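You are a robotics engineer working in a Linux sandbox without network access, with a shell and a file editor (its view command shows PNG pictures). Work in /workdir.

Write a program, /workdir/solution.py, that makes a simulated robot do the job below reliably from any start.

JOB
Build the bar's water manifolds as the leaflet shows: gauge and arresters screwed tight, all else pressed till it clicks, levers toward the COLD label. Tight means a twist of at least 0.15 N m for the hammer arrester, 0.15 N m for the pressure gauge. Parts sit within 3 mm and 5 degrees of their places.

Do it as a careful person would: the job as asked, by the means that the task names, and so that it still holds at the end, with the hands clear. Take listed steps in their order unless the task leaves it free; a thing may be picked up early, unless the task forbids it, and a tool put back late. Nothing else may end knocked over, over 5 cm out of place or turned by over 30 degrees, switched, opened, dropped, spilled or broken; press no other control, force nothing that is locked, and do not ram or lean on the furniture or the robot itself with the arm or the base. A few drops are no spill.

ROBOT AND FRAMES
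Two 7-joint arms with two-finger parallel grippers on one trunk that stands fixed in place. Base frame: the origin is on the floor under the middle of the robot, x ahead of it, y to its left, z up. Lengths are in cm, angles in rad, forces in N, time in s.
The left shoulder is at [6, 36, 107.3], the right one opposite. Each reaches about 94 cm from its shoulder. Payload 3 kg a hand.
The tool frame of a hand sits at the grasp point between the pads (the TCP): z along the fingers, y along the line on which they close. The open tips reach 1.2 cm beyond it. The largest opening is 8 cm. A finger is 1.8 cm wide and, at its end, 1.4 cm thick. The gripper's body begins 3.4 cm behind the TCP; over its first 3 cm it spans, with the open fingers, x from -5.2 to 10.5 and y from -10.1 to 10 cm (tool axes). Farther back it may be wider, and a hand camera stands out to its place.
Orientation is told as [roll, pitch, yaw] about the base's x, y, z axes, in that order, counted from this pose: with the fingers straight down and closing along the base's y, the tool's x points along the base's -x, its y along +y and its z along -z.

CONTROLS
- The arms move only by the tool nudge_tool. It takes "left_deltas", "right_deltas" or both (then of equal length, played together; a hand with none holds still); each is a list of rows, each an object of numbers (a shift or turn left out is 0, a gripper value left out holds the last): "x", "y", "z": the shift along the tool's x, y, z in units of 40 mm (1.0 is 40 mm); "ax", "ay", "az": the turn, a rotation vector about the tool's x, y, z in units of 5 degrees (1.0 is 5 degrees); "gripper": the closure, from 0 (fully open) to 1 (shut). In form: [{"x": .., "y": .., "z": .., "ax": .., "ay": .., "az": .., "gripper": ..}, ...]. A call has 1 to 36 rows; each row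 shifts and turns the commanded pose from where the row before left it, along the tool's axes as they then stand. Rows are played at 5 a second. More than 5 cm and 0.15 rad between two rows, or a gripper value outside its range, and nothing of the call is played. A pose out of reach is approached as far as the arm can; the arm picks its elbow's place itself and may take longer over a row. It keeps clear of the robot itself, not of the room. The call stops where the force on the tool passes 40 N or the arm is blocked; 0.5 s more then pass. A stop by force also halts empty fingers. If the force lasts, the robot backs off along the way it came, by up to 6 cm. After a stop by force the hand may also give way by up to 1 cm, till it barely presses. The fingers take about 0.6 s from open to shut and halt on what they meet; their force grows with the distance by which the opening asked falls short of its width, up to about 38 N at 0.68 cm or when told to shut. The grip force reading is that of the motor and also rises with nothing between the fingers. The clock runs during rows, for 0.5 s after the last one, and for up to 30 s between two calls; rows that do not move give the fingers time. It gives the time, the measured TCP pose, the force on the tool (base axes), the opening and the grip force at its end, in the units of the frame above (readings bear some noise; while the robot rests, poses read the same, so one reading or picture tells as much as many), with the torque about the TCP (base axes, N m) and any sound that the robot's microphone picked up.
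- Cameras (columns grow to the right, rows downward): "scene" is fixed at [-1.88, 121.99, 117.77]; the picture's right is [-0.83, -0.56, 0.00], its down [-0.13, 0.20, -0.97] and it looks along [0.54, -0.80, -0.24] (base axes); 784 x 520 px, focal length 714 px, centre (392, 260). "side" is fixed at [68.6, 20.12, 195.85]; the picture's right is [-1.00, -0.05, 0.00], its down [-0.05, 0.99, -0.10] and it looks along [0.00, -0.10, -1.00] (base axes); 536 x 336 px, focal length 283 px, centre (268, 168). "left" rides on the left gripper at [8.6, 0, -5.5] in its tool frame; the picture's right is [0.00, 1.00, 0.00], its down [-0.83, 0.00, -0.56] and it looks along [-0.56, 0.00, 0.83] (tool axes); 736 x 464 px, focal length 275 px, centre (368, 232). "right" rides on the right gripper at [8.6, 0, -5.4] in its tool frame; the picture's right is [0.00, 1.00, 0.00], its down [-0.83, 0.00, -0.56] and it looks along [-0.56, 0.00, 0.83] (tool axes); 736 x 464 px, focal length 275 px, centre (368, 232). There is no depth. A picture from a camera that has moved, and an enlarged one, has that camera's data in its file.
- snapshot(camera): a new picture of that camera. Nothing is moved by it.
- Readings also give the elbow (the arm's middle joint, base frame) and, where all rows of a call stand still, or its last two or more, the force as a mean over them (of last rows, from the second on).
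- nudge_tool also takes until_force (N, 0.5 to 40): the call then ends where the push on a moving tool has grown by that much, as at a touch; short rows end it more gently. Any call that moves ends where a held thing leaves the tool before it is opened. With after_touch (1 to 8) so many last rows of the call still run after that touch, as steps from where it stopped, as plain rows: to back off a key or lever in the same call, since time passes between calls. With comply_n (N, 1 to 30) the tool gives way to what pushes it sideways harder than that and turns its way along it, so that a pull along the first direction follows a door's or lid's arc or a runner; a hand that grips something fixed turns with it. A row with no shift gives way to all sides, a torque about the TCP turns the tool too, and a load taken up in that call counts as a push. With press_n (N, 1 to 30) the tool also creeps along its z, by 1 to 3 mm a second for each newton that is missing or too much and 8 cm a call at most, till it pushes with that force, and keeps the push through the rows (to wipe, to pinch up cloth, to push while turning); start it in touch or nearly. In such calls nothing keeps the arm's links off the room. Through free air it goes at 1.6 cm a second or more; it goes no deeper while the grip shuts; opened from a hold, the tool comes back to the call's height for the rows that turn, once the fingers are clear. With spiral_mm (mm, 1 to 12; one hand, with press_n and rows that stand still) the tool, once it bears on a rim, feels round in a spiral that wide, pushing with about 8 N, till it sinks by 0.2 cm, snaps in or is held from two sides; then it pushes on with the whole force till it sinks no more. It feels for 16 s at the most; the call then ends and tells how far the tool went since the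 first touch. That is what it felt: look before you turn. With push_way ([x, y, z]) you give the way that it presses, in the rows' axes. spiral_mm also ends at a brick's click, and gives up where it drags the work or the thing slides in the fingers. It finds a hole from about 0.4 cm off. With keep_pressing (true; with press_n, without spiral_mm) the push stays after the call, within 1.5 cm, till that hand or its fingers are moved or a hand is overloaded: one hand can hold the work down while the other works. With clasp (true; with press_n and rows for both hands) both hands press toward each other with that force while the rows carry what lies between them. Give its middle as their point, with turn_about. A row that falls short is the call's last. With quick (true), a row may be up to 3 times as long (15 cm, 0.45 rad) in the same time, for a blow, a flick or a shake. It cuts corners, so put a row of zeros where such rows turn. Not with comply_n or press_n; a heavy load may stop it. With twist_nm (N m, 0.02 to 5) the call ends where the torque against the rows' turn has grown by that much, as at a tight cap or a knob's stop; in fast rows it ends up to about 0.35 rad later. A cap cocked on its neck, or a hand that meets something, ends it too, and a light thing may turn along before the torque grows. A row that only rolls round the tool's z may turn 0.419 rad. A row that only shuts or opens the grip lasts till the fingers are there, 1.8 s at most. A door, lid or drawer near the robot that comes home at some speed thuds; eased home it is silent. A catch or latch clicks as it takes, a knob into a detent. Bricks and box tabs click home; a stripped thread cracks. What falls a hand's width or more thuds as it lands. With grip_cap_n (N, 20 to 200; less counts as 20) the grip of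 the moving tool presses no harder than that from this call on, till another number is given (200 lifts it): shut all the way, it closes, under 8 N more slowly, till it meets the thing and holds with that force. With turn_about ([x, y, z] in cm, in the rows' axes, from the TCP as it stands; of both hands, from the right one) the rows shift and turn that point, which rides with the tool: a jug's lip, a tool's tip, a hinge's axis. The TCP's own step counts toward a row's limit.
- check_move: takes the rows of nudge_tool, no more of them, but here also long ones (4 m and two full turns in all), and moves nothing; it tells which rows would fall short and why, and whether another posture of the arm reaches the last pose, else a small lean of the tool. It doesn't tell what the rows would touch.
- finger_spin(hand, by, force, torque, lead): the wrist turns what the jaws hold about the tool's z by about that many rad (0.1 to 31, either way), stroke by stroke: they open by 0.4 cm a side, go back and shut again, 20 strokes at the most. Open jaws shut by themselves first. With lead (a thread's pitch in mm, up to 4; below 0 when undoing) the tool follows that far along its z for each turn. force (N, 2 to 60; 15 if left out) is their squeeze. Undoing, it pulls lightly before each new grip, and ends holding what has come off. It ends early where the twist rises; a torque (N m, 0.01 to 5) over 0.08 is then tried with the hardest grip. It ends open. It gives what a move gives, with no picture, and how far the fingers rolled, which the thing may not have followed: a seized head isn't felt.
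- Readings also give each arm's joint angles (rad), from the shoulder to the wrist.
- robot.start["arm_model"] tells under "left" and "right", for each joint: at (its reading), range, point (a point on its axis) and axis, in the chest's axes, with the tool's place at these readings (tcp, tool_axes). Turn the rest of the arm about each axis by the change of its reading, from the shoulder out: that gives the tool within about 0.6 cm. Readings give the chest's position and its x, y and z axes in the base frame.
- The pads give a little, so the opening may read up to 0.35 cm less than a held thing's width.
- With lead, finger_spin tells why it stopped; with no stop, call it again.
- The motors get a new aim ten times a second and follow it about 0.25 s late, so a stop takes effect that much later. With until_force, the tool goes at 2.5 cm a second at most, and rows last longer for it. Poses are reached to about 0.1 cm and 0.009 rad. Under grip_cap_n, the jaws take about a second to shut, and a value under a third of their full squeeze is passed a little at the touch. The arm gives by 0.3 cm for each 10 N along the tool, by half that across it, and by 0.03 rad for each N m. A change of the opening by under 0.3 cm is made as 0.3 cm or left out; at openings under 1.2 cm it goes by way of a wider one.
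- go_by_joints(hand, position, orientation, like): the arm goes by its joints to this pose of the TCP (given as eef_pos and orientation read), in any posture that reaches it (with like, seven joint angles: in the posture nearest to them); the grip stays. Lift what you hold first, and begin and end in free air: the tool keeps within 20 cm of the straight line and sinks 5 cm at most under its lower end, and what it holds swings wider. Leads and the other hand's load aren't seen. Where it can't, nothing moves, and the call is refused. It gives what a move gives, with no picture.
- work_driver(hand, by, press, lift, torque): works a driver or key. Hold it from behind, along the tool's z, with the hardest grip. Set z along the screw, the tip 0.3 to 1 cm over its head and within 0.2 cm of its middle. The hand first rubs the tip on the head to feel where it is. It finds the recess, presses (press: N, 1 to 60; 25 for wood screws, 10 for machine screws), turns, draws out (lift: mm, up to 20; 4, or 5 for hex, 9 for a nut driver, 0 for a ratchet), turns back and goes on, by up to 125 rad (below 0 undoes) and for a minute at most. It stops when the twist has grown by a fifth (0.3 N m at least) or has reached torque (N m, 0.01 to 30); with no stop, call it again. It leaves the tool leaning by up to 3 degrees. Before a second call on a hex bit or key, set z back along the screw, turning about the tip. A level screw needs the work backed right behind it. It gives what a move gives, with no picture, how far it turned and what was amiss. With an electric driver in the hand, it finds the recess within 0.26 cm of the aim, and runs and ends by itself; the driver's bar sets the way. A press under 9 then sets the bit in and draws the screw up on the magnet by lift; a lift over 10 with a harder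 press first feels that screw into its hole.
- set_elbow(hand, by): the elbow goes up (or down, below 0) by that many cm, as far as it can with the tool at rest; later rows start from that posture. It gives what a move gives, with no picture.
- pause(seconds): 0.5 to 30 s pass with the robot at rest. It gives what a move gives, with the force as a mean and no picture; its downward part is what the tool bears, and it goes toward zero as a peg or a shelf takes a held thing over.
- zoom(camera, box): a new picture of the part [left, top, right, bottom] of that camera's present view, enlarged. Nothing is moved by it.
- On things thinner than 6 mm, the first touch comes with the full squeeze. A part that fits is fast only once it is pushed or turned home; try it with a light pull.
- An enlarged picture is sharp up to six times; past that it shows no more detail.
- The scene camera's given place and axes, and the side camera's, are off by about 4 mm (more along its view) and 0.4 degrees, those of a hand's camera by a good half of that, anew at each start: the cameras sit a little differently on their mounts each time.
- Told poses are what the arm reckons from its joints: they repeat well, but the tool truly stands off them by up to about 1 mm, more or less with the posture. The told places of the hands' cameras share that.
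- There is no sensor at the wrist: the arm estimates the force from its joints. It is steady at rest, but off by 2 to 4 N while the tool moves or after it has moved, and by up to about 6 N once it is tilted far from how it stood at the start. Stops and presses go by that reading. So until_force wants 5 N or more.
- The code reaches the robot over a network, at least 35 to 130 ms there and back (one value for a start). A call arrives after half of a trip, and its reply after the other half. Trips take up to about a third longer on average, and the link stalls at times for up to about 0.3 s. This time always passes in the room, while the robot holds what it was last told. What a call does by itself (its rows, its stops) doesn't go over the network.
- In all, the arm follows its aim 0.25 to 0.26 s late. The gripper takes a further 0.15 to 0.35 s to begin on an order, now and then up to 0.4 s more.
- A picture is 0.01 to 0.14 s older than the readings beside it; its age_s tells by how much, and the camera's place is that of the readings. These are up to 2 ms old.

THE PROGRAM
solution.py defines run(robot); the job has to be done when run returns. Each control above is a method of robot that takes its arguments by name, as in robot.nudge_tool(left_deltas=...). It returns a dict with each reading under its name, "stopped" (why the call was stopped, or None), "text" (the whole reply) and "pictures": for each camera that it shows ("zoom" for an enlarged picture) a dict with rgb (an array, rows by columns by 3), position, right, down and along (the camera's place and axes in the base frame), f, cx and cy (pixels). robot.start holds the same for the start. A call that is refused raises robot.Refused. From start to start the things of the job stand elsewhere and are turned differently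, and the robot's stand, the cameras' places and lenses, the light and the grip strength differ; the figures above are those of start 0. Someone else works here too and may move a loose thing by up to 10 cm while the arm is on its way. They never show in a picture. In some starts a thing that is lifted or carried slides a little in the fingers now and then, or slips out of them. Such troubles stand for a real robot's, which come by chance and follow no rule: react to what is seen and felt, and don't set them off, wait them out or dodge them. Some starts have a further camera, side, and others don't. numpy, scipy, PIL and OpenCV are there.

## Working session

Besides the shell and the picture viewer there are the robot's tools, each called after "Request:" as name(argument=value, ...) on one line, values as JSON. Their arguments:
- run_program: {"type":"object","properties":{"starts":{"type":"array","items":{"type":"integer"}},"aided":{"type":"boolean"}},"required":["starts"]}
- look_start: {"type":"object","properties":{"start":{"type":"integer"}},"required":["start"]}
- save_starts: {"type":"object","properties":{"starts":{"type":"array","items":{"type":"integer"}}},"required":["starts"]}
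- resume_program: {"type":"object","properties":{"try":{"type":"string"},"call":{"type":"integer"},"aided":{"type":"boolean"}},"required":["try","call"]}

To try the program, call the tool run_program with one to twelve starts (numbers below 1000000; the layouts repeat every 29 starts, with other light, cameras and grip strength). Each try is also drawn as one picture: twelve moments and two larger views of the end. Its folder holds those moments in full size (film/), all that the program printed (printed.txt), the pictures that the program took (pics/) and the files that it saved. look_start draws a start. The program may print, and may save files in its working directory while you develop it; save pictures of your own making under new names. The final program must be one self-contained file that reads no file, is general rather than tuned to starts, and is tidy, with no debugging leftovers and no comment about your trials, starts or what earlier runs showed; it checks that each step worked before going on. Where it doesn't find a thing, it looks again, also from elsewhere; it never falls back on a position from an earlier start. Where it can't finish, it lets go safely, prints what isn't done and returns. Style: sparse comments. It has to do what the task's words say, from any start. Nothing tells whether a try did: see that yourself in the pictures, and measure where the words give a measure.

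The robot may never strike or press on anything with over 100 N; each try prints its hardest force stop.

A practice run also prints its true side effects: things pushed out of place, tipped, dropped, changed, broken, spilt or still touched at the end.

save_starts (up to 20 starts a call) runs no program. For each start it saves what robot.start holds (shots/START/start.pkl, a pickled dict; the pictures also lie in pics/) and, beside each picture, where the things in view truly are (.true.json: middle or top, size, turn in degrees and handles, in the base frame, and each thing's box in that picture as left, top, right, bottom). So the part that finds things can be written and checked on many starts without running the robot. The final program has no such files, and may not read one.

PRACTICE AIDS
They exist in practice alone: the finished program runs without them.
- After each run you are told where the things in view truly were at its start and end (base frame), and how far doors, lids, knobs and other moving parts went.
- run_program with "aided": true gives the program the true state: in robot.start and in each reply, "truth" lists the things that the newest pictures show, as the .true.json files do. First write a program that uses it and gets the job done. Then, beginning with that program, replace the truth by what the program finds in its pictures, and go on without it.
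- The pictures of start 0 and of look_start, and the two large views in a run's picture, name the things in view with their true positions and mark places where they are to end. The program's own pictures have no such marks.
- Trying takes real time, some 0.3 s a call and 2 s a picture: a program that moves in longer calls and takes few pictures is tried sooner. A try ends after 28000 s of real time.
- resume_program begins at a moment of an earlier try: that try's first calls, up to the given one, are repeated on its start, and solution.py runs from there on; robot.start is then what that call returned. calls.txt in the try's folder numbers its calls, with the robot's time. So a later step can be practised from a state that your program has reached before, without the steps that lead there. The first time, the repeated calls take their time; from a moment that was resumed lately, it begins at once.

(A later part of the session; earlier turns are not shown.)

```bash
cd /workdir && wc -l src/*.py && cat src/f_robot.py src/g_plan.py
```

```text
   140 src/a_geo.py
    47 src/b_arm.py
   165 src/c_fit.py
    92 src/d_parts.py
   292 src/e_find.py
   113 src/f_robot.py
   524 src/g_plan.py
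   274 src/h_rig.py
   389 src/i_job.py
  2036 total
class Trouble(Exception):
    """A step went wrong and can be tried again."""


class Stuck(Trouble):
    """As things seem to stand, no step can be tried."""


def tool(p, yaw=0.0, pitch=0.0, roll=0.0):
    return pose(p, rot(Z * yaw) @ rot(Y * pitch) @ rot(X * roll) @ DOWN)


def steps(way, length, angle):
    """The way's poses after the first, with more put in between so that no step is too long."""
    out = []
    for A, B in zip(way, way[1:]):
        d, a = gap(A, B)
        n = int(max(1, np.ceil(d / length), np.ceil(a / angle)))
        out += [between(A, B, (i + 1) / n) for i in range(n)]
    return out


class Hand:
    def __init__(self, robot, name):
        self.robot, self.name, self.side = robot, name, 1 if name == "left" else -1
        self.shoulder = np.add(robot.start["arm_model"][name]["point"][0], robot.start["chest position"])
        self.mount, self.heard, self.load, self.held, self.girth = np.eye(4), "", None, np.eye(4), 0
        self.read(robot.start)
        first = View(robot.start["pictures"][name])
        self.aim, self.camera, self.gain = self.pose, inv(self.pose) @ first.told, first.balance()
        self.parking = tool((62, 64 * self.side, 107))

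    def read(self, reply):
        def get(key):
            return np.array(reply[f"{self.name}_{key}"], float)

        self.pose = pose(get("eef_pos"), Rotation.from_euler("xyz", get("orientation")).as_matrix() @ DOWN)
        self.force, self.elbow, self.joints = get("force"), get("elbow"), get("joint angles")
        self.width, self.stopped = float(get("width")), reply["stopped"] or ""
        self.heard += str(reply.get("heard", ""))

    def ask(self, control, **arguments):
        try:
            reply = getattr(self.robot, control)(**arguments)
        except self.robot.Refused as refusal:
            raise Trouble(f"{control} was refused: {refusal}") from refusal
        self.read(reply)
        return reply

    def call(self, control, **arguments):
        reply = self.ask(control, hand=self.name, **arguments)
        self.aim = self.pose
        return reply

    def raise_elbow(self):
        """Brings an elbow that has sunk back to where the planned posture has it."""
        cost, _, points = postures(self.pose[None], self.shoulder, self.side)
        for _ in range(2):
            sag = points[0, 0, 2] - self.elbow[2]
            if cost[0] < np.inf and sag > 2:
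                with suppress(Trouble):
                    self.call("set_elbow", by=float(min(sag, 15)))

    def spin(self, by, **options):
        return abs(self.call("finger_spin", by=by, force=25, **options).get("fingers rolled", 0))

    def play(self, rows, **options):
        self.ask("nudge_tool", **{self.name + "_deltas": rows}, **options)

    def follow(self, way, length=4.5, angle=0.14, width=None, **options):
        """Moves the tool through the poses; tells whether it got through without a stop."""
        poses = [self.aim] + steps([self.aim, *way], length, angle)
        rows = []
        for A, B in zip(poses, poses[1:]):
            D = inv(A) @ B
            values = np.r_[D[:3, 3] / 4, rotvec(D[:3, :3]) / (5 * DEG)]
            rows.append(dict(zip(("x", "y", "z", "ax", "ay", "az"), values.tolist())))
        if width is not None:
            rows[0]["gripper"] = 1 - width / 8
        for i in range(0, len(rows), 36):
            self.play(rows[i:i + 36], **options)
            self.aim = poses[min(i + 36, len(rows))]
            d, a = gap(self.aim, self.pose)
            self.aim = between(self.aim, self.pose, 1 if self.stopped or d > 0.4 or a > 0.03 else 0.5)
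            if self.stopped:
                return False
        return True

    def push(self, way, force, **options):
        self.follow(way, press_n=force, push_way=(-self.pose[2, :3]).tolist(), **options)
        self.aim = self.pose

    def sway(self, force):
        """The shift that makes up for the arm's outward give when it presses down with that force."""
        return 0.016 * force * unit((self.shoulder - self.pose[:3, 3]) * (1, 1, 0))

    def bear_down(self, force, shift, turns=()):
        """Presses down while the aim shifts sideways and then turns to and fro (degrees)."""
        way = [shifted(self.aim, shift * k / 3) for k in (1, 2, 3)]
        self.push(way + [way[-1] @ turn(Z * a * DEG) for a in (*turns, 0, 0, 0)], force)

    def grip(self, width):
        self.play([{"gripper": 1 - width / 8}])
        self.aim = self.pose

    def rise(self, height, length=1.5):
        return self.follow([shifted(self.aim, Z * height)], length)

    def view(self):
        view = View(self.robot.snapshot(camera=self.name)["pictures"][self.name], self.mount, self.gain)
        self.aim = self.pose = view.told @ inv(self.camera)
        view.hiders = [(finger_solids(self.width), self.pose)]
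        return view
Grip = namedtuple("Grip", "tool width cost fits skew slack", defaults=(False, 0, 1.5))
Move = namedtuple("Move", "hand part grasp held grip goal cost")
LEANS = (0, 12, 24, 36, 42, 48, 54, 60, 66, 72, 90, 105, 120, 132)
SPINS = np.arange(24) * 15 * DEG
DOWNWARD = pose(R=DOWN)
EXTRA_MOVE = 1.0
# Places along a part's axis where it can be pinched, and its width there.
SHAFTS = {"arrester": ((0.8, 2, 3.3, 4.1, 4.9, 6, 7.2), 2.52), "valve": ((-2.9, 2.9), 2.45),
          "stub": ((0.6, 2, 3.3, 4.6, 6), 1.56)}


def hull_points(solids, pitch):
    points = np.vstack([scan(solids, np.eye(4), pitch, [X, -X, Y, -Y, Z])[0]] + [s.v for s in solids])
    return points[np.unique(np.round(points / pitch * 1.5), axis=0, return_index=True)[1]]


FINGER = hull_points([box((-0.9, 0, -0.7), (0.9, 1.45, 1.2), HIDDEN), box((-1.1, 0.4, -3.4), (1.1, 2.6, -2.4), HIDDEN),
                      box((-1, 0.3, -2.4), (1, 2.0, -1.3), HIDDEN)], 0.7)
BODY = hull_points([block([(3, 10.2, -11), (2.6, 10.2, -6), (1.9, 10.2, -3.4)], HIDDEN),
                    box((-5.25, -1.6, -8.1), (-3.1, 1.6, -4.4), HIDDEN), box((-2, -11, -16), (2, 11, -11), HIDDEN),
                    lathe([(4.6, -17), (4.6, -11)], HIDDEN, sides=12), box((3, -0.8, -10), (8, 0.8, -7), HIDDEN),
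                    block([(0.95, 1.3, -1.35), (0.95, 1.3, 1.35)], HIDDEN, pose((9.35, 0, -6.63), rot(Y * 56 * DEG)))],
                   1.3)


def finger_points(openings):
    one = FINGER + np.reshape(openings, (-1, 1, 1)) / 2 * Y
    return np.concatenate([one, one * (1, -1, 1)], 1)


def opening(grip):
    return min(8, grip.width / np.cos(grip.skew) + 2.6 * abs(np.tan(grip.skew)) + grip.slack)


def clear_of(kind, G, width):
    """Whether the hand at G touches the part nowhere but between its pads."""
    points = apply(G, np.vstack([*finger_points([width + 0.25, width + 1.5]), BODY]))
    return not any((points @ s.n.T < s.d + 0.08).all(1).any() for s in SOLIDS[kind])


def grasps(at, spins, leans, height, lying):
    """Tool poses on a round handle along z; lying is how high its axis is when it lies on the bench."""
    for spin, lean, side in product(spins, [a * DEG for a in leans], (1, -1)):
        if lean or side > 0:
            c, s = np.cos(lean), np.sin(lean)
            ahead = max(1.2 * c + 0.9 * s, 1.0)
            off = max(0, 1.2 * s + 0.9 * abs(c) + 0.22 - lying) * (lean > 20 * DEG)
            yield at @ turn(Z * spin) @ pose((side * off, 0, height(ahead))) @ turn(Y * side * lean) @ DOWNWARD, lean


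def pinch(rest, handle, yaw, roll, pitch, width):
    """The tool, open to that width, as low over a handle of a lying part as the bench allows."""
    R = rot(Z * yaw) @ rot(X * roll) @ rot(Y * pitch) @ DOWN
    up, handle = rot(Z * yaw) @ rot(X * roll) @ Z, apply(rest, handle)
    low = apply(pose(handle, R), finger_points([width])[0])[:, 2].min()
    return inv(rest) @ pose(handle + up * (0.2 - low) / up[2], R)


def valve_grips():
    for end in np.eye(4), turn(Y * np.pi):
        for spin in -14 * DEG, 14 * DEG:
            for G, _ in grasps(end, (spin, spin + np.pi), LEANS[2:], lambda ahead: 1.85 + ahead, 1.25):
                if G[1, 2] > 0:
                    yield Grip(G, 2.45, 0.3)
        for spin, back in product(np.arange(-2, 3) * 15 * DEG, (0, 1)):
            for G, lean in grasps(end, [spin + np.pi * (back - 0.5)], LEANS[:4], lambda _: 2.35, 9):
                yield Grip(G, 2.45, spin ** 2 + lean, not lean and not back and end[2, 2] > 0)
    for rest, side, pitch in product(RESTS["valve"][1:3], (1, -1), range(-50, 51, 10)):
        yield Grip(pinch(rest, (0, 0, 0), side * np.pi / 2, 0, pitch * DEG, 7.6), 6.1, 0.6)


def manifold_grips(kind, middle, clamps):
    for x in OUTLETS:
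        cost, close = ((x - middle) / 4) ** 2, abs(x - middle) < 3.5
        for G, lean in grasps(pose(X * x), (np.pi / 2, -np.pi / 2), LEANS, lambda ahead: 4.15 + ahead, 1.8):
            for out, back in (0, 0), (0.4, 0), (0.8, 0), (0.4, 0.5), (0.8, 0.5):
                moved = shifted(G, (0, -back * np.sign(G[1, 2]), out))
                if clear_of(kind, moved, 1.57):
                    yield Grip(moved, 1.57, cost + out + 2 * back, close and lean < 0.5)
                    break
        spins = [s for s in SPINS[::2] if abs(np.cos(s)) > 0.1]
        for G, lean in grasps(pose(X * x), spins, LEANS[:3], lambda _: 5.4, 9):
            yield Grip(G, 1.57, cost + 0.4, close and lean < 0.5)
    for x, width in [(x, 3.85) for x in clamps] + [(x, 2.84) for x in (-2.75, 2.75) if x not in clamps]:
        at = pose((x, 0, 2.15 if width < 3 else 1.92)) @ ALONG_X @ turn(Z * np.pi / 2)
        for G, _ in grasps(at, (0, np.pi), range(54, 127, 12), lambda _: 0, 1.8):
            yield Grip(G, width, ((x - middle) / 5) ** 2 + 0.3)


def round_grips(kind, width, lying, top, lower, most):
    for G, lean in grasps(np.eye(4), [0], LEANS, lambda _: top, lying):
        yield Grip(G, width, lean * (lean <= most), lean <= most)
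    for height, diameter in lower:
        for G, _ in grasps(np.eye(4), [0], LEANS[5:], lambda _: height, lying):
            if clear_of(kind, G, diameter + 0.3):
                yield Grip(G, diameter, 0.3)


@lru_cache
def far_grips(family):
    """Less sure grips on a lying part: narrow, rolled, or skew, so that the closing fingers swing the part."""
    heights, width = SHAFTS.get(family, ((), 0))
    ways = [(0, 0, 1.5), (0, 0, 0.6), (8, 0, 1.5), (8, 0, 0.6), (15, 0, 1.5)]
    ways += [(0, 20, 1.2), (8, 20, 1.2), (0, 35, 1.2), (0, 45, 1.2), (0, 52, 1.2)] * (family != "valve")
    found, pitches = [], {s * a for a in (0, 10, 20, 30, 36, 40, 44, 48, 54) for s in (1, -1)}
    for z, pitch, (roll, skew, slack), rest in product(heights, pitches, ways, RESTS.get(family, [])[1:3]):
        overhang = (1.8 + width * np.sin(skew * DEG)) / np.cos(skew * DEG) / 2 - 0.3
        for r, s, yaw in set(product((roll, -roll), (skew, -skew), (0, np.pi))):
            if not skew or overhang < z < 8.2 - overhang:
                grip = Grip(None, width, 2.5 + roll / 6 + skew / 12 - slack, False, s * DEG, slack)
                found.append(grip._replace(tool=pinch(rest, Z * z, yaw, r * DEG, pitch * DEG, opening(grip))))
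    return found


def handles(part):
    """Where the fingers can close on the part as it lies: (middle, closing direction, width)."""
    if part.family == "manifold":
        shafts = [(pose((x, 0, 2.15)) @ ALONG_X, 3.0) for x in np.arange(14.4, part.cloud[:, 0].min() + 0.5, -1.8)]
        shafts += [(pose((x, 0, 5.4)), 1.57) for x in OUTLETS]
    else:
        heights, width = SHAFTS.get(part.family, ((2.6,), 4.6))
        shafts = [(pose(Z * z), width) for z in heights]
    for at, width in shafts:
        middle, axis = (part.T @ at)[:3, 3], (part.T @ at)[:3, 2]
        for spin in np.arange(28) * np.pi / 14:
            yield middle, rot(axis * spin) @ unit(np.cross(axis, Z + 1e-6 * X)), width
    for way in (1, -1) if part.family == "valve" else ():
        yield part.T[:3, 3], way * part.T[:3, 2], 6.1


def free_grips(part):
    """Grips for a part that lies anyhow; bite is how far the pads reach past the handle's middle."""
    back, centre = inv(part.T), part.middle()
    for middle, y, width in handles(part):
        if abs(y[2]) < 0.45:
            x = unit(np.cross(Z, y))
            R, cost = np.c_[x, y, np.cross(x, y)], 3 + 3 * abs(y[2]) + ((middle - centre) ** 2).sum() / 16
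            for pitch, bite in product(np.arange(-60, 61, 12) * DEG, (1.0, 0.65, 0.3)):
                lift = 1.2 * np.cos(pitch) + 0.9 * abs(np.sin(pitch)) - bite
                G = back @ pose(middle - lift * R[:, 2], R @ rot(Y * pitch))
                yield from (Grip(G, width, cost + 2.5 - bite - slack, slack=slack) for slack in (1.5, 0.6))


GRIPS = {"cold manifold": list(manifold_grips("cold manifold", 0, (-8.8, 8.8))),
         "hot manifold": list(manifold_grips("hot manifold", 3.3, (-2.75, 8.8))),
         "valve": list(valve_grips()),
         "stub": list(round_grips("hot stub", 1.82, 0.82, 7.6, [(4.2, 1.56), (1.6, 1.56)], 0.25)),
         "arrester": list(round_grips("arrester", 2.52, 1.28, 6.6, [(4.6, 2.52), (2.8, 2.52)], 0)),
         "gauge": list(round_grips("gauge", 4.5, 2.3, 2.9, [(-0.15, 2.4)], 0))}
GRIPS["board"] = [g._replace(tool=SEATS[row + " manifold"][0] @ g.tool) for row in ROWS
                  for g in GRIPS["cold manifold"] if g.fits]


class Ground:
    """The heights of what stands on the bench, each widened by a choice of margins (cm)."""
    LO, SHAPE, CELL = np.array([10.0, -90.0]), (460, 740), 0.25

    def __init__(self, things):
        top, self.maps = np.full(self.SHAPE, BENCH, np.float32), {}
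        for thing in things:
            points = apply(thing.T, thing.cloud)
            np.maximum.at(top.reshape(-1), self.index(points), points[:, 2].astype(np.float32))
        for k in range(1, 35):
            top = cv2.dilate(top, cv2.getStructuringElement(cv2.MORPH_RECT if k % 2 else cv2.MORPH_CROSS, (3, 3)))
            if k * self.CELL in (0.25, 0.75, 1.5, 2.5, 3.5, 6.5, 8.5):
                self.maps[k * self.CELL] = top

    @classmethod
    def index(cls, points):
        cells = ((points[..., :2] - cls.LO) / cls.CELL).astype(np.int32)
        return np.clip(cells[..., 0], 0, cls.SHAPE[0] - 1) * cls.SHAPE[1] + np.clip(cells[..., 1], 0, cls.SHAPE[1] - 1)

    def top(self, points, margin):
        return self.maps[margin].reshape(-1)[self.index(points)]

    def room(self, points, margin):
        return (points[..., 2] - self.top(points, margin)).min(-1)

    def arm_room(self, balls):
        return np.minimum(self.room(balls, 3.5) - 6, self.room(balls, 6.5) - 3)


def rate(hand, tools, openings, ground, bare):
    """The cost of each tool pose: inf where it is out of reach or meets something (the fingers: something on bare)."""
    cost, openings = np.full(len(tools), np.inf), np.broadcast_to(openings, len(tools))
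    within = np.flatnonzero(np.linalg.norm(tools[:, :3, 3] - 20.7 * tools[:, :3, 2] - hand.shoulder, axis=1) < 81)
< truncated lines 311-402 >
....distance_transform_edt(area) - ndimage.distance_transform_edt(~area)
    rolls = part.family in ("arrester", "stub")
    return np.maximum(0, (18 if rolls else 9) - inward.reshape(-1) * Ground.CELL) ** 2 / 50


def as_it_hangs(part):
    return pose(Z * (part.T[2, 3] - apply(part.T, part.cloud)[:, 2].min()), part.T[:3, :3])


def spots(part, rests, ground, area, merit, count=16):
    """Poses (place by turn) in which the part can rest on free bench inside area, and their costs."""
    free = area & (ground.maps[0.25] < BENCH + 0.1)
    space = (ndimage.distance_transform_edt(free) * Ground.CELL).reshape(-1)
    cells = np.argwhere(free[::8, ::8]) * 8 * Ground.CELL + Ground.LO
    cells = np.c_[cells, np.full(len(cells), BENCH)]
    turned = [turn(Z * yaw) @ rest for rest in rests for yaw in SPINS]
    turned = [shifted(T, -part.at(T).middle() * (1, 1, 0)) for T in turned]
    room = np.array([space[Ground.index(cells[:, None] + apply(T, part.probes[::4]))].min(1) for T in turned]).T
    cost = np.where(room > 1.2, 0.05 * np.maximum(0, 6 - room) ** 2, np.inf)
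    cost += (merit(cells) + 0.7 * brink(part, area)[Ground.index(cells)])[:, None]
    rank, chosen = cost.min(1), []
    while len(chosen) < count and rank.min() < np.inf:
        chosen.append(rank.argmin())
        rank[np.linalg.norm(cells - cells[chosen[-1]], axis=1) < 6] = np.inf
    return np.reshape([[shifted(T, cells[i]) for T in turned] for i in chosen], (-1, len(turned), 4, 4)), cost[chosen]


def distances(hand, points):
    return np.linalg.norm(points[..., :2] - hand.shoulder[:2], axis=-1)


class Route:
    """The ways from the bench to some seats, for one part among things that stay where they are."""

    def __init__(self, part, seats, hands, things, area):
        self.part, self.hands, self.things, self.ground, self.area = part, hands, things, Ground(things), area
        self.seats = np.array([T @ turn(Z * a) for T in seats for a in (SPINS if part.family in ROUND else [0])])
        last = [(rate(hand, self.seats @ g.tool, opening(g), self.ground, self.ground).min() + g.cost, hand, g)
                for hand, g in product(hands, grips(part)) if g.fits]
        self.last = sorted((f for f in last if f[0] < np.inf), key=lambda f: f[0])

    def places(self, options, rests, count):
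        def merit(cells):
            reach = [np.min([np.maximum(0, np.abs(distances(h, cells) - 60) - 10) for h in hands or self.hands], 0)
                     for hands in ({m.hand for m in options}, {f[1] for f in self.last[:6]})]
            come, go = (np.linalg.norm(cells - p, axis=1) for p in (self.part.middle(), self.seats[:, :3, 3].mean(0)))
            return 0.1 * sum(reach) + 0.01 * (come + go) + 0.1 * np.maximum(0, 24 - go)

        return spots(self.part, rests, self.ground, self.area, merit, count if options else 0)

    def onward(self, goals, ways):
        """For each goal, the cost of going on from there by the best of these (cost, hand, grip)."""
        best = np.full(goals.shape[:-2], np.inf)
        for cost, hand, grip in ways:
            tools = goals @ grip.tool
            i = sensible(tools)
            best[i] = np.minimum(best[i], cost + rate(hand, tools[i], opening(grip), self.ground, self.ground))
        return best

    def direct(self, options):
        """The best move to a seat; far seats come first, so that later parts need not be lifted over them."""
        fitting = {(hand, id(grip)) for _, hand, grip in self.last}
        options = [m for m in options if (m.hand, id(m.grip)) in fitting]
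        way = np.linalg.norm(self.seats[:, :2, 3] - self.part.middle()[:2], axis=1)
        return moves(options, self.seats, 0.06 * (way.max() - way), self.ground)[:1]

    def upright(self, options, count=16):
        """The best move that stands the part where it can be taken to a seat."""
        goals, costs = self.places(options, RESTS[self.part.family][:1], count)
        onward = self.onward(goals, [f for hand in self.hands for f in [f for f in self.last if f[1] is hand][:5]])
        if self.part.family in ROUND:
            onward = onward.min(1, keepdims=True)
        return moves(options, goals, costs + onward + EXTRA_MOVE, self.ground)[:1]

    def lying(self, options):
        """The best move that lays the part where it can be stood up."""
        goals, costs = self.places(options, layings(self.part), 10)
        raising = [g for g in grips(self.part) if g.cost < 0.7 and -0.7 < g.tool[2, 2] < -0.45]
        if self.part.family in ROUND:
            raising += [g._replace(tool=turn(Z * np.pi) @ g.tool) for g in raising]
        onward = self.onward(goals, [(g.cost, hand, g) for hand, g in product(self.hands, raising)])
        found = [m for m in moves(options, goals, costs + onward, self.ground) if not near(m.goal, self.part.T, 4, 40)]
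        for move in found[:4]:
            for then in self.upright(holds(self.part.at(move.goal), self.hands, self.things), 8):
                return [move._replace(cost=move.cost + then.cost)]
        return []

    def best(self, options):
        """The first move of the cheapest way to a seat."""
        found = []
        for way, enough in (self.direct, 4), (self.upright, 7), (self.lying, 0):
            found = sorted(found + way(options), key=lambda m: m.cost)
            if found and found[0].cost < enough:
                break
        return found[:1]

    def roomy(self, options):
        """Moves that leave the part, resting in any way, well clear of other things; those with a way on first."""
        space = clearances(self.things)

        def merit(cells):
            reach = np.min([np.abs(distances(hand, cells) - 60) for hand in self.hands], 0)
            return 0.1 * np.maximum(0, reach - 10) + 0.4 * np.maximum(0, 14 - space[Ground.index(cells)])

        rests = RESTS[self.part.family][::3] + layings(self.part)
        found = moves(options, *spots(self.part, rests, self.ground, self.area, merit), self.ground)
        if options and not found:
            rests = [as_it_hangs(self.part.at(options[0].grasp @ options[0].held))]
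            return [], moves(options, *spots(self.part, rests, self.ground, self.area, merit), self.ground)
        for move in found[:80:10]:
            for then in self.best(holds(self.part.at(move.goal), self.hands, self.things)):
                return [move._replace(cost=move.cost + then.cost + EXTRA_MOVE)], found
        return [], found

    def aside(self, options):
        """The best move that leaves the part on free bench."""
        return self.upright(options) or self.lying(options) or sum(self.roomy(options), [])[:1]


def inner_area(points):
    """The convex hull of the points less a margin, as a mask like Ground's."""
    cells = ((points[:, :2] - Ground.LO) / Ground.CELL).astype(np.int32)
    hull = cv2.fillConvexPoly(np.zeros(Ground.SHAPE, np.uint8), cv2.convexHull(cells[:, ::-1].copy()), 1)
    return ndimage.distance_transform_edt(hull) * Ground.CELL > 3


def clearances(things):
    return (ndimage.distance_transform_edt(Ground(things).maps[0.25] < BENCH + 0.1) * Ground.CELL).reshape(-1)


def berth(board, rack, hands, fixed, loose, area):
    """How the board has to be shifted for the rack's hand to reach all outlets, and for any hand all nipples."""
    shifts = np.array([(x, y, 0.0) for x in range(-26, 9, 2) for y in range(-24, 25, 2)])
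    outlets, nipples = (apply(board.T, [T[:3, 3] for kind in kinds for T in SEATS[kind]]) + shifts[:, None]
                        for kinds in (("cold stub", "hot stub"), ("arrester", "gauge")))
    hand = min(hands, key=lambda h: distances(h, rack.T[:3, 3]))
    reach = np.maximum(distances(hand, outlets).max(1), np.min([distances(h, nipples) for h in hands], 0).max(1))
    length = np.linalg.norm(shifts, axis=1)
    if reach[length.argmin()] < 77.5:
        return np.zeros(3)
    plate = apply(board.T, [(x, y, 0) for x in np.linspace(-18, 18, 19) for y in np.linspace(-8.5, 8.5, 7)])
    sweep = Ground.index(plate + shifts[:, None, None] * np.linspace(0, 1, 9)[:, None, None])
    space = clearances(fixed)[sweep].min(2)
    cost = 0.5 * np.maximum(0, reach - 75) + 0.04 * length + 0.3 * np.maximum(0, 5 - space[:, -1])
    cost += sum(0.4 * (clearances([t])[sweep].min((1, 2)) < 2.5) for t in loose)
    core = apply(board.T, list(product((-13, 13), (-4, 4), [0]))) + shifts[:, None]
    safe = area.reshape(-1)[Ground.index(core)].all(1) & (space.min(1) > np.minimum(2.5, space[:, 0] - 0.3))
    return shifts[np.where(safe & (length > 3) | (length == 0), cost, np.inf).argmin()]


def pushes(part, way):
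    """Poses of the tool with its shut fingertips just behind the part."""
    points, axis = apply(part.T, part.cloud), part.T[:3, 0 if part.family == "manifold" else 2]
    low = points[points[:, 2] < points[:, 2].min() + 2.6]
    rear = low[low @ way < (low @ way).min() + 0.3].mean(0)
    for aside, quarter, pitch in product((0, -0.7, 0.7), range(4), np.arange(-2, 3) * 18 * DEG):
        tip = rear - 2.3 * way + aside * np.cross(Z, way)
        lift = 1.2 * np.cos(pitch) + 0.9 * abs(np.sin(pitch)) - 0.35
        yield tool(tip + Z * lift, heading(axis) + quarter * np.pi / 2, pitch)


def slides(part, hands, things, area):
    """Moves that draw or push a part that can't be lifted to a freer or nearer place, best first."""
    bare, ground, points = Ground(things), Ground(things + [part]), apply(part.T, part.cloud[::4])
    axis, lengths = part.T[:3, 0 if part.family == "manifold" else 2], np.arange(0, 17, 2)
    pulls, danger, found = free_holds(part, free_grips(part), hands, things, 8), brink(part, area), []
    for way in (rot(Z * (heading(axis) + spin)) @ X for spin in SPINS):
        shifts = lengths[:, None] * way
        cells, middles = Ground.index(points + shifts[:, None]), part.middle() + shifts
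        caught = np.mean(bare.maps[0.25].reshape(-1)[cells] > points[:, 2] + 0.3, 1)
        risk = danger[Ground.index(middles)]
        safe = area.reshape(-1)[Ground.index(middles)] | (risk <= risk[0])
        free = np.logical_and.accumulate(safe & (caught < caught[0] + 0.04))
        plight = np.clip(bare.maps[3.5].reshape(-1)[cells] - points[:, 2].min(), 0, 4).mean(1) + 0.03 * lengths
        plight += 0.2 * np.maximum(0, np.min([distances(hand, middles) for hand in hands], 0) - 74)
        plight += 0.3 * risk
        if not (free & (plight < plight[0] - 0.1)).any():
            continue
        shoves = [Move(hand, part, T, inv(T) @ part.T, Grip(None, 0, 0, slack=0), None, 3)
                  for T in pushes(part, way) for hand in hands]
        for hand in hands:
            ways = [m for m in pulls + shoves if m.hand is hand]
            tools, gaps = np.array([m.grasp for m in ways]), np.array([opening(m.grip) for m in ways])
            strain = np.where(gaps > 0, 0, rate(hand, tools, 0, ground, ground) + 3)
            for shift, gain in zip(shifts[free][1:], (plight[0] - plight)[free][1:]):
                i = np.flatnonzero(strain < np.inf)
                strain[i] = np.maximum(strain[i], rate(hand, pose(shift) @ tools[i], gaps[i], bare, bare))
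                found += [ways[k]._replace(goal=shifted(part.T, shift), cost=0.1 * strain[k] - gain)
                          for k in np.argsort(strain)[:3] if strain[k] < np.inf and gain > 0.1]
    return sorted(found, key=lambda m: m.cost)


def detour(hand, part, start, end, things, area):
    """Up to two corners on the level way along which a dropped part would come to the least harm."""
    cells = np.indices(Ground.SHAPE).reshape(2, -1).T * Ground.CELL + Ground.LO
    hazard = 1 + brink(part, area) + 0.5 * np.maximum(0, np.abs(distances(hand, cells) - 60) - 17)
    hazard += 3 * np.clip(1 - clearances(things) / 5, 0, 1)
    hazard += 3 * (Ground(things).maps[1.5].reshape(-1) > BENCH + 4.5)
    nodes = np.vstack([start, end, np.argwhere(area[::20, ::20]) * 20 * Ground.CELL + Ground.LO])
    legs = nodes[None] - nodes[:, None]
    along = nodes[:, None, None] + legs[:, :, None] * np.linspace(0, 1, 24)[:, None]
    length = np.linalg.norm(legs, axis=-1)
    cost = hazard[Ground.index(along)].mean(-1) * length + 4 * (length > 0)
    return nodes[list(np.unravel_index((cost[0, :, None] + cost + cost[1]).argmin(), cost.shape))]


def spread(T):
    """A tool pose as place, lean (a level rotation vector) and yaw."""
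    axis = np.cross(-Z, T[:3, 2])
    lean = axis * np.arccos(np.clip(-T[2, 2], -1, 1)) / (np.linalg.norm(axis) + 1e-9)
    return np.r_[T[:3, 3], lean, heading(-rot(-lean) @ T[:3, 0])]


def path(hand, goal, ground, points, corners=()):
    """Poses that take the tool (and these points of it) up, across above everything, and down to the goal.

    A load goes more slowly than an empty hand, and no higher than it has to; a manifold on its side may swing down.
    """
    ends = np.array([spread(hand.aim), spread(goal)])
    for end, roll in zip(ends, (hand.joints[6], postures(goal[None], hand.shoulder, hand.side)[1][0, 6])):
        natural = hand.side * roll + heading(end[:3] - hand.shoulder)
        end[6] = natural + wrap(end[6] - natural)
    corners = np.vstack([ends[0, :2], *corners, ends[1, :2]])
    run = np.r_[0, np.cumsum(np.linalg.norm(np.diff(corners, axis=0), axis=1) + 1e-6)]
    pace, slope, lowest = (2.5, 1.5, 1.2) if hand.load else (4, 0, 10 if run[-1] > 5 else 3)
    on_side = max((T @ hand.held)[2, 2] for T in (hand.aim, goal)) < 0.5
    margin = 5.5 if hand.load and hand.load.family == "manifold" and on_side else 2
    change = ends[1] - ends[0]
    count = int(max(np.hypot(run[-1], change[2]) / pace, np.linalg.norm(change[3:]) / 0.125)) + 2
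    line = np.linspace(*ends, count)
    line[:, :2] = np.transpose([np.interp(np.linspace(0, run[-1], count), run, c) for c in corners.T])
    line = np.array([pose(v[:3], rot(v[3:6]) @ rot(Z * v[6]) @ DOWN) for v in line])
    ramp = slope * np.maximum(0, np.abs(np.arange(count) - np.arange(count)[:, None]) - 1)
    for _ in range(12):
        cost, _, balls = postures(line, hand.shoulder, hand.side)
        body = apply_each(line, points)
        top = ground.top(body, 2.5)
        room = (body[..., 2] - np.maximum(top + margin * (top > BENCH), BENCH + lowest)).min(1)
        room = np.minimum(room, np.where(cost < np.inf, ground.arm_room(balls) - 1.5, 0))
        if room.min() > -0.05 and cost.max() < np.inf:
            break
        line[:, 2, 3] = np.maximum(line[:, 2, 3], (np.where(room < 0, line[:, 2, 3] - room, 0) - ramp).max(1))
        out = (line[:, :3, 3] - hand.shoulder) * (1, 1, 0)
        out = unit(out) * np.sign(np.linalg.norm(out, axis=1) - 58)[:, None]
        line[:, :3, 3] -= out * ndimage.maximum_filter1d((cost == np.inf) * (room.min() > -0.05), 3)[:, None]
    rises, sinks = (abs(a[2, 3] - b[2, 3]) > 0.5 for a, b in ((hand.aim, line[0]), (goal, line[-1])))
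    return [line[0]] * 2 * int(rises) + list(line[1:]) + [line[-1], goal] * int(sinks) + [goal]
```

```bash
cd /workdir && cat src/h_rig.py
```

```text
SURVEY = (62, 40, 0, 15), (55, 14, 0, 20), (80, 16, -180, 30), (82, 46, -180, 30)
BENCH_BOX = (38, -72), (108, 82)
STOCK = ("gauge", 1), ("arrester", 2), ("cold valve", 3), ("hot valve", 3)
# These look the same the other way round, but fit only one way.
FLIPS = {"cold valve": turn(Y * np.pi), "hot valve": turn(Y * np.pi), "cold manifold": turn(Z * np.pi)}
SURE = 0.7


def rests_of(thing, heights=(0,)):
    rests = RESTS[thing.family][:2 if thing.family == "valve" else 3]
    return [pose(Z * (BENCH + height)) @ rest for height in heights for rest in rests]


def aligned(thing, T):
    """Of the poses in which the thing looks the same, the one nearest to T."""
    if thing.family in ROUND:
        R = thing.T[:3, :3].T @ T[:3, :3]
        return thing.T @ turn(Z * np.arctan2(R[1, 0] - R[0, 1], R[0, 0] + R[1, 1]))
    return min(thing.T, thing.T @ FLIPS.get(thing.kind, np.eye(4)), key=lambda other: gap(other, T)[1])


class Rig:
    """The two hands and what they have seen of the bench."""

    def __init__(self, robot):
        self.hands = [Hand(robot, name) for name in ("left", "right")]
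        self.things, self.lost, self.strays = [], set(), set()
        self.leaflet = self.board = self.rack = self.evidence = self.area = None

    def others(self, thing):
        return [t for t in self.things if t is not thing]

    def outline(self, hand, width):
        load = [apply(hand.held, hand.load.probes)] if hand.load else []
        return np.vstack([BODY, finger_points([width])[0], *load])

    def check_load(self, hand):
        part = hand.load
        if part and hand.width < hand.girth - 0.7:
            self.unload(hand)
            part.T = shifted(part.T, Z * (BENCH - apply(part.T, part.cloud)[:, 2].min()))
            self.lost.add(part)
            raise Trouble(f"the {part.kind} slipped out of the {hand.name} hand")

    def unload(self, hand):
        hand.load.T = hand.pose @ hand.held
        self.things.append(hand.load)
        hand.load = None

    def travel(self, hand, goal):
        for other in self.hands:
            if other is not hand and not near(other.pose, other.parking, 5, 180):
                self.move(other, other.parking)
        self.move(hand, goal)

    def unwind(self, hand):
        """Swings the arm up about its shoulder, and there brings it into its plain posture."""
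        if hand.pose[2, 3] < 106:
            hand.rise(4)
            reach = hand.aim[:3, 3] - hand.shoulder
            swing = turn(unit(np.cross(reach, Z)) * np.arctan2(3 - reach[2], np.hypot(*reach[:2])))
            hand.follow([pose(hand.shoulder) @ swing @ pose(-hand.shoulder) @ hand.aim], 2.5)
            self.check_load(hand)
        for x, y in ((60, 40), (62, 64), (66, 18)) if hand.pose[2, 3] > 101 else ():
            place = [x, y * hand.side, 110]
            like = postures(tool(place)[None], hand.shoulder, hand.side)[1][0]
            with suppress(Trouble):
                hand.call("go_by_joints", position=place, orientation=[0.0] * 3, like=like.tolist())
                break
        self.check_load(hand)

    def move(self, hand, goal):
        """Takes the hand to the goal, open unless it bears a load."""
        def wound_up():
            shoulder_wound = np.abs(hand.joints[[0, 2]]).sum() > 3.3 and goal is not hand.parking
            return (shoulder_wound or abs(hand.joints[4]) - hand.joints[5] > 2.3) and not hand.load

        ground, points = Ground(self.things), self.outline(hand, hand.width if hand.load else 8)
        for attempt in range(3):
            if attempt == 2 or wound_up():
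                self.unwind(hand)
            if near(hand.aim, goal, 2.5, 12):
                hand.follow([goal, goal], width=None if hand.load else 8)
            elif hand.load:
                corners = detour(hand, hand.load, hand.aim[:2, 3], goal[:2, 3], self.things, self.area)
                hand.follow(path(hand, goal, ground, points, corners if attempt == 0 else ()), 3.2)
            else:
                hand.follow(path(hand, goal, ground, points), width=8)
            if not hand.stopped:
                hand.raise_elbow()
            self.check_load(hand)
            if near(hand.pose, goal, 0.7, 3) and (attempt or not wound_up()):
                return
            if "force" in hand.stopped:
                raise Trouble(f"the {hand.name} hand met something on its way")
        raise Trouble(f"the {hand.name} hand did not get there")

    def park(self):
        for hand in self.hands:
            self.move(hand, hand.parking)

    def viewpoints(self, hand, point, distance, count):
        """Up to count tool poses, well apart, from which the hand's camera looks at the point."""
        ground, tools, extra = Ground(self.things), [], []
        for yaw, pitch, farther in product(SPINS[::2], (0, 15, 30), (0, 6, 12)):
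            T = tool((0, 0, 0), yaw, pitch * DEG)
            tools.append(shifted(T, point - apply(T @ hand.camera, Z * (distance + farther))))
            extra.append(farther / 8)
        tools, chosen = np.array(tools), []
        cost = rate(hand, tools, 8, ground, ground) + extra
        cost[ground.room(apply_each(tools, self.outline(hand, 8)), 3.5) < 3] = np.inf
        while len(chosen) < count and cost.min() < 3:
            chosen.append(tools[cost.argmin()])
            cost[tools[:, :2, 0] @ unit(chosen[-1][:2, 0]) > 0.25] = np.inf
        return sorted(chosen, key=lambda T: wrap(hand.side * spread(T)[6] + 1))

    def overlook(self, hand, goals):
        views = []
        for goal in goals:
            try:
                self.travel(hand, goal)
            except Trouble as trouble:
                print(trouble)
            views.append(hand.view())
        return views

    def far_views(self, hand, aside=0):
        return self.overlook(hand, [tool((x - aside / 2, (y + aside) * hand.side, 104 + abs(aside) / 3),
                                         yaw * hand.side * DEG, pitch * DEG) for x, y, yaw, pitch in SURVEY])

    def find(self, kind, count, views, least):
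        """Adds that many things of the kind from the views (a list for each hand), looking again if need be."""
        thing = Thing(kind)
        for aside, allowance in (8, 0), (-8, 0.07), (None, 0.15):
            found = search(thing, self.evidence, self.things, rests_of(thing), count)
            if len(found) == count and found[-1][1] > least - allowance:
                self.things += [t for t, _ in found]
                return
            if aside:
                for hand, own in zip(self.hands, views):
                    own.extend(self.far_views(hand, aside))
                self.evidence = Evidence(views[0] + views[1], *BENCH_BOX, 0.4)
        raise Trouble(f"did not find the {kind}")

    def survey(self):
        far = [self.far_views(hand) for hand in self.hands]
        self.evidence = Evidence(far[0] + far[1], *BENCH_BOX, 0.4)
        for kind in "leaflet", "board", "cold manifold", "hot manifold", "full rack":
            self.find(kind, 1, far, 0.5 if kind in ("board", "full rack") else 0.7)
        self.leaflet, self.board, cold = self.things[:3]
        cold.T = min(cold.T, cold.T @ FLIPS[cold.kind], key=lambda T: T[1, 0])
        close = {h: self.overlook(h, self.viewpoints(h, self.board.middle(), 24, 3)) for h in self.hands[::-1]}
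        mounts = calibrate([own + close[hand] for hand, own in zip(self.hands, far)], self.things[1:])
        for hand, mount in zip(self.hands, mounts):
            hand.mount = mount
        self.rack = Thing("rack", self.things.pop().T)
        self.things += [self.rack] + [Thing("cold stub" if paint == BLUE else "hot stub", self.rack.T @ at)
                                      for paint, at in HOLES]
        self.evidence = Evidence(far[0] + far[1], *BENCH_BOX, 0.4)
        for kind, count in STOCK:
            self.find(kind, count, far, 0.8)
        self.area = inner_area(np.vstack([self.evidence.bare_bench(), *(t.middle()[:2] for t in self.things)]))

    def rediscover(self, thing, views, others, radius):
        """Seeks the thing near its last place: (the thing as found, its score, whether it lies off the bench)."""
        span, middle = radius + np.ptp(thing.cloud, axis=0).max() / 2, thing.middle()[:2]
        lo, hi = np.maximum(middle - span, BENCH_BOX[0]), np.minimum(middle + span, BENCH_BOX[1])
        found = [(*f, False) for f in search(thing, Evidence(views, lo, hi, 0.4), others, rests_of(thing))]
        bench = ndimage.binary_dilation(self.area, iterations=10).reshape(-1)
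        if len(views) < 2 or thing is self.board:
            found = [f for f in found if f[1] > 0.85 and bench[Ground.index(f[0].middle())]]
            return [f for f in found if abs(abs(f[0].T[2, 2]) - abs(thing.T[2, 2])) < 0.5]
        surprises = [Surprise(view, others, lambda points: bench[Ground.index(points)]) for view in views]
        found += [(*f, True) for f in hunt(thing, surprises, others, lo, hi)]

        def merit(t, score, stray):
            support = [s.support(t.kind, t.T[None])[0] for s in surprises]
            return score + 0.5 * np.sum(np.sort(support)[-2:]) - 0.12 * stray

        return sorted((f for f in found if f[1] > SURE), key=lambda f: -merit(*f))

    def locate(self, thing, views, radius):
        """Brings the thing's pose up to date from the views, or counts it as lost."""
        others = [t for t in self.others(thing) if t not in self.lost]
        found = [(*settle(thing, views, others), thing in self.strays)]
        if found[0][1] < SURE or thing in self.lost:
            found = self.rediscover(thing, views, others, radius) + found
        best, score, stray = found[0]
        angle = lever_turn(best, views, others) if thing.family == "valve" and abs(best.T[2, 2]) > 0.9 else 0
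        if angle:
            best, score = settle(best.at(best.T @ turn(Z * angle)), views, others)
        if score < SURE - 0.15 * (thing not in self.lost):
            self.lost.add(thing)
        else:
            self.lost.discard(thing)
            (self.strays.add if stray else self.strays.discard)(thing)
            thing.T = aligned(best, thing.T)

    def measure(self, hand, view):
        """Finds how the load sits between the fingers."""
        def in_hand(T, x):
            return hand.pose @ nudged(np.eye(4), x) @ inv(hand.pose) @ T

        def attempt(tilt, sag, reach, sigma):
            guess = shifted(hand.pose @ turn(Y * tilt) @ hand.held, -Z * sag)
            return fit_thing(part.at(guess), [view], self.things, sigma, reach, in_hand)

        part = hand.load
        plumb = part.family != "manifold" and min(-hand.pose[2, 2], abs(hand.held[2, 2])) > 0.99
        shift, give = (0.12, 0.001) if part.kind == "arrester" else (0.05, 0.005)
        T, share, count = attempt(0, 0, 0.5, (shift, 0.03, 0.012, 0.01, give, 0.02))
        slips = [(0, 0, 0.035, 0.65), (-0.3, 0, 0.035, 0.65), (0.3, 0, 0.035, 0.65)]
        if plumb:
            slips = [(0, 0, 0.001, 0.65)] + [(tilt, 0, 0.035, 0.36) for tilt in (0, -0.3, 0.3)]
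        pinched = hand.width < hand.girth - 0.1
        slips[1:1] = [(0, sag, slips[0][2], 0.5 + 0.4 * pinched) for sag in (1.2, 2.4, -1.2)]
        for tilt, sag, give, enough in slips + [(tilt, 0, 0.035, slips[-1][3] - 0.1) for tilt in (-0.6, 0.6)]:
            if share < enough:
                slid = attempt(tilt, sag, 1.2, (0.12, 0.03, 0.3, 0.01, give, 0.02))
                margin = 1.05 if pinched and sag else 1.22
                if slid[1] > max(share, 0.45) and slid[1] * slid[2] > margin * share * count + 3:
                    T, share, count = slid
        if share < 0.3:
            raise Trouble(f"the {part.kind} does not sit in the {hand.name} hand as it should")
        twist = rotvec((inv(hand.pose @ hand.held) @ T)[:3, :3])[2]
        if part.family == "valve" and plumb and abs(twist) < 2.5 * DEG:
            T = T @ turn(-Z * twist)  # So small a twist is within the picture's noise.
        hand.held = inv(hand.pose) @ T
        if part.family == "valve" and abs(hand.held[2, 2]) > 0.95:
            angle = lever_turn(part.at(T), [view], self.things)
            if abs(angle) > 15 * DEG:
                hand.held = hand.held @ turn(Z * angle)
                raise Trouble(f"the {part.kind}'s lever is not where it should be")
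        view.hiders.append((part.solids, T))

    def review(self, views, focus=None):
        """Checks the thing in focus, and whatever else the views show."""
        for thing in sorted(self.things, key=lambda t: t is focus):
            if thing not in (self.leaflet, self.rack) and (thing is focus or thing not in self.lost):
                likely, seen = agreement(thing, views, self.others(thing))
                if thing is focus or (seen > 0.4 * len(views) and likely < 0.3):
                    self.locate(thing, views, 12)

    def observe(self, hand, focus=None):
        view = hand.view()
        if hand.load:
            self.measure(hand, view)
        self.review([view], focus)
        if focus in self.lost:
            raise Trouble(f"the {focus.kind} is not where it was")

    def close_views(self, thing):
        views, point = [], np.r_[thing.middle()[:2], BENCH + 1]
        for hand in sorted(self.hands, key=lambda h: distances(h, point)):
            if len(views) < 2:
                views += self.overlook(hand, self.viewpoints(hand, point, 26, 3))
        return views

    def seek(self):
        """Looks for what is lost: around its last place, around the board, then all over the bench."""
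        for _ in range(8):
            for thing in sorted(self.lost, key=self.things.index)[:1]:
                views, before = [], thing.middle()
                for radius, look in ((18, lambda: self.close_views(thing)), (40, lambda: self.close_views(self.board)),
                                     (150, lambda: sum(map(self.far_views, self.hands), []))):
                    if thing in self.lost:
                        views += look()
                        if views:
                            self.locate(thing, views, radius)
                            self.review(views)
                if thing in self.lost:
                    raise Stuck(f"the {thing.kind} is nowhere to be seen")
                if thing in self.strays and np.linalg.norm(thing.middle() - before) > 12:
                    self.lost.add(thing)
```

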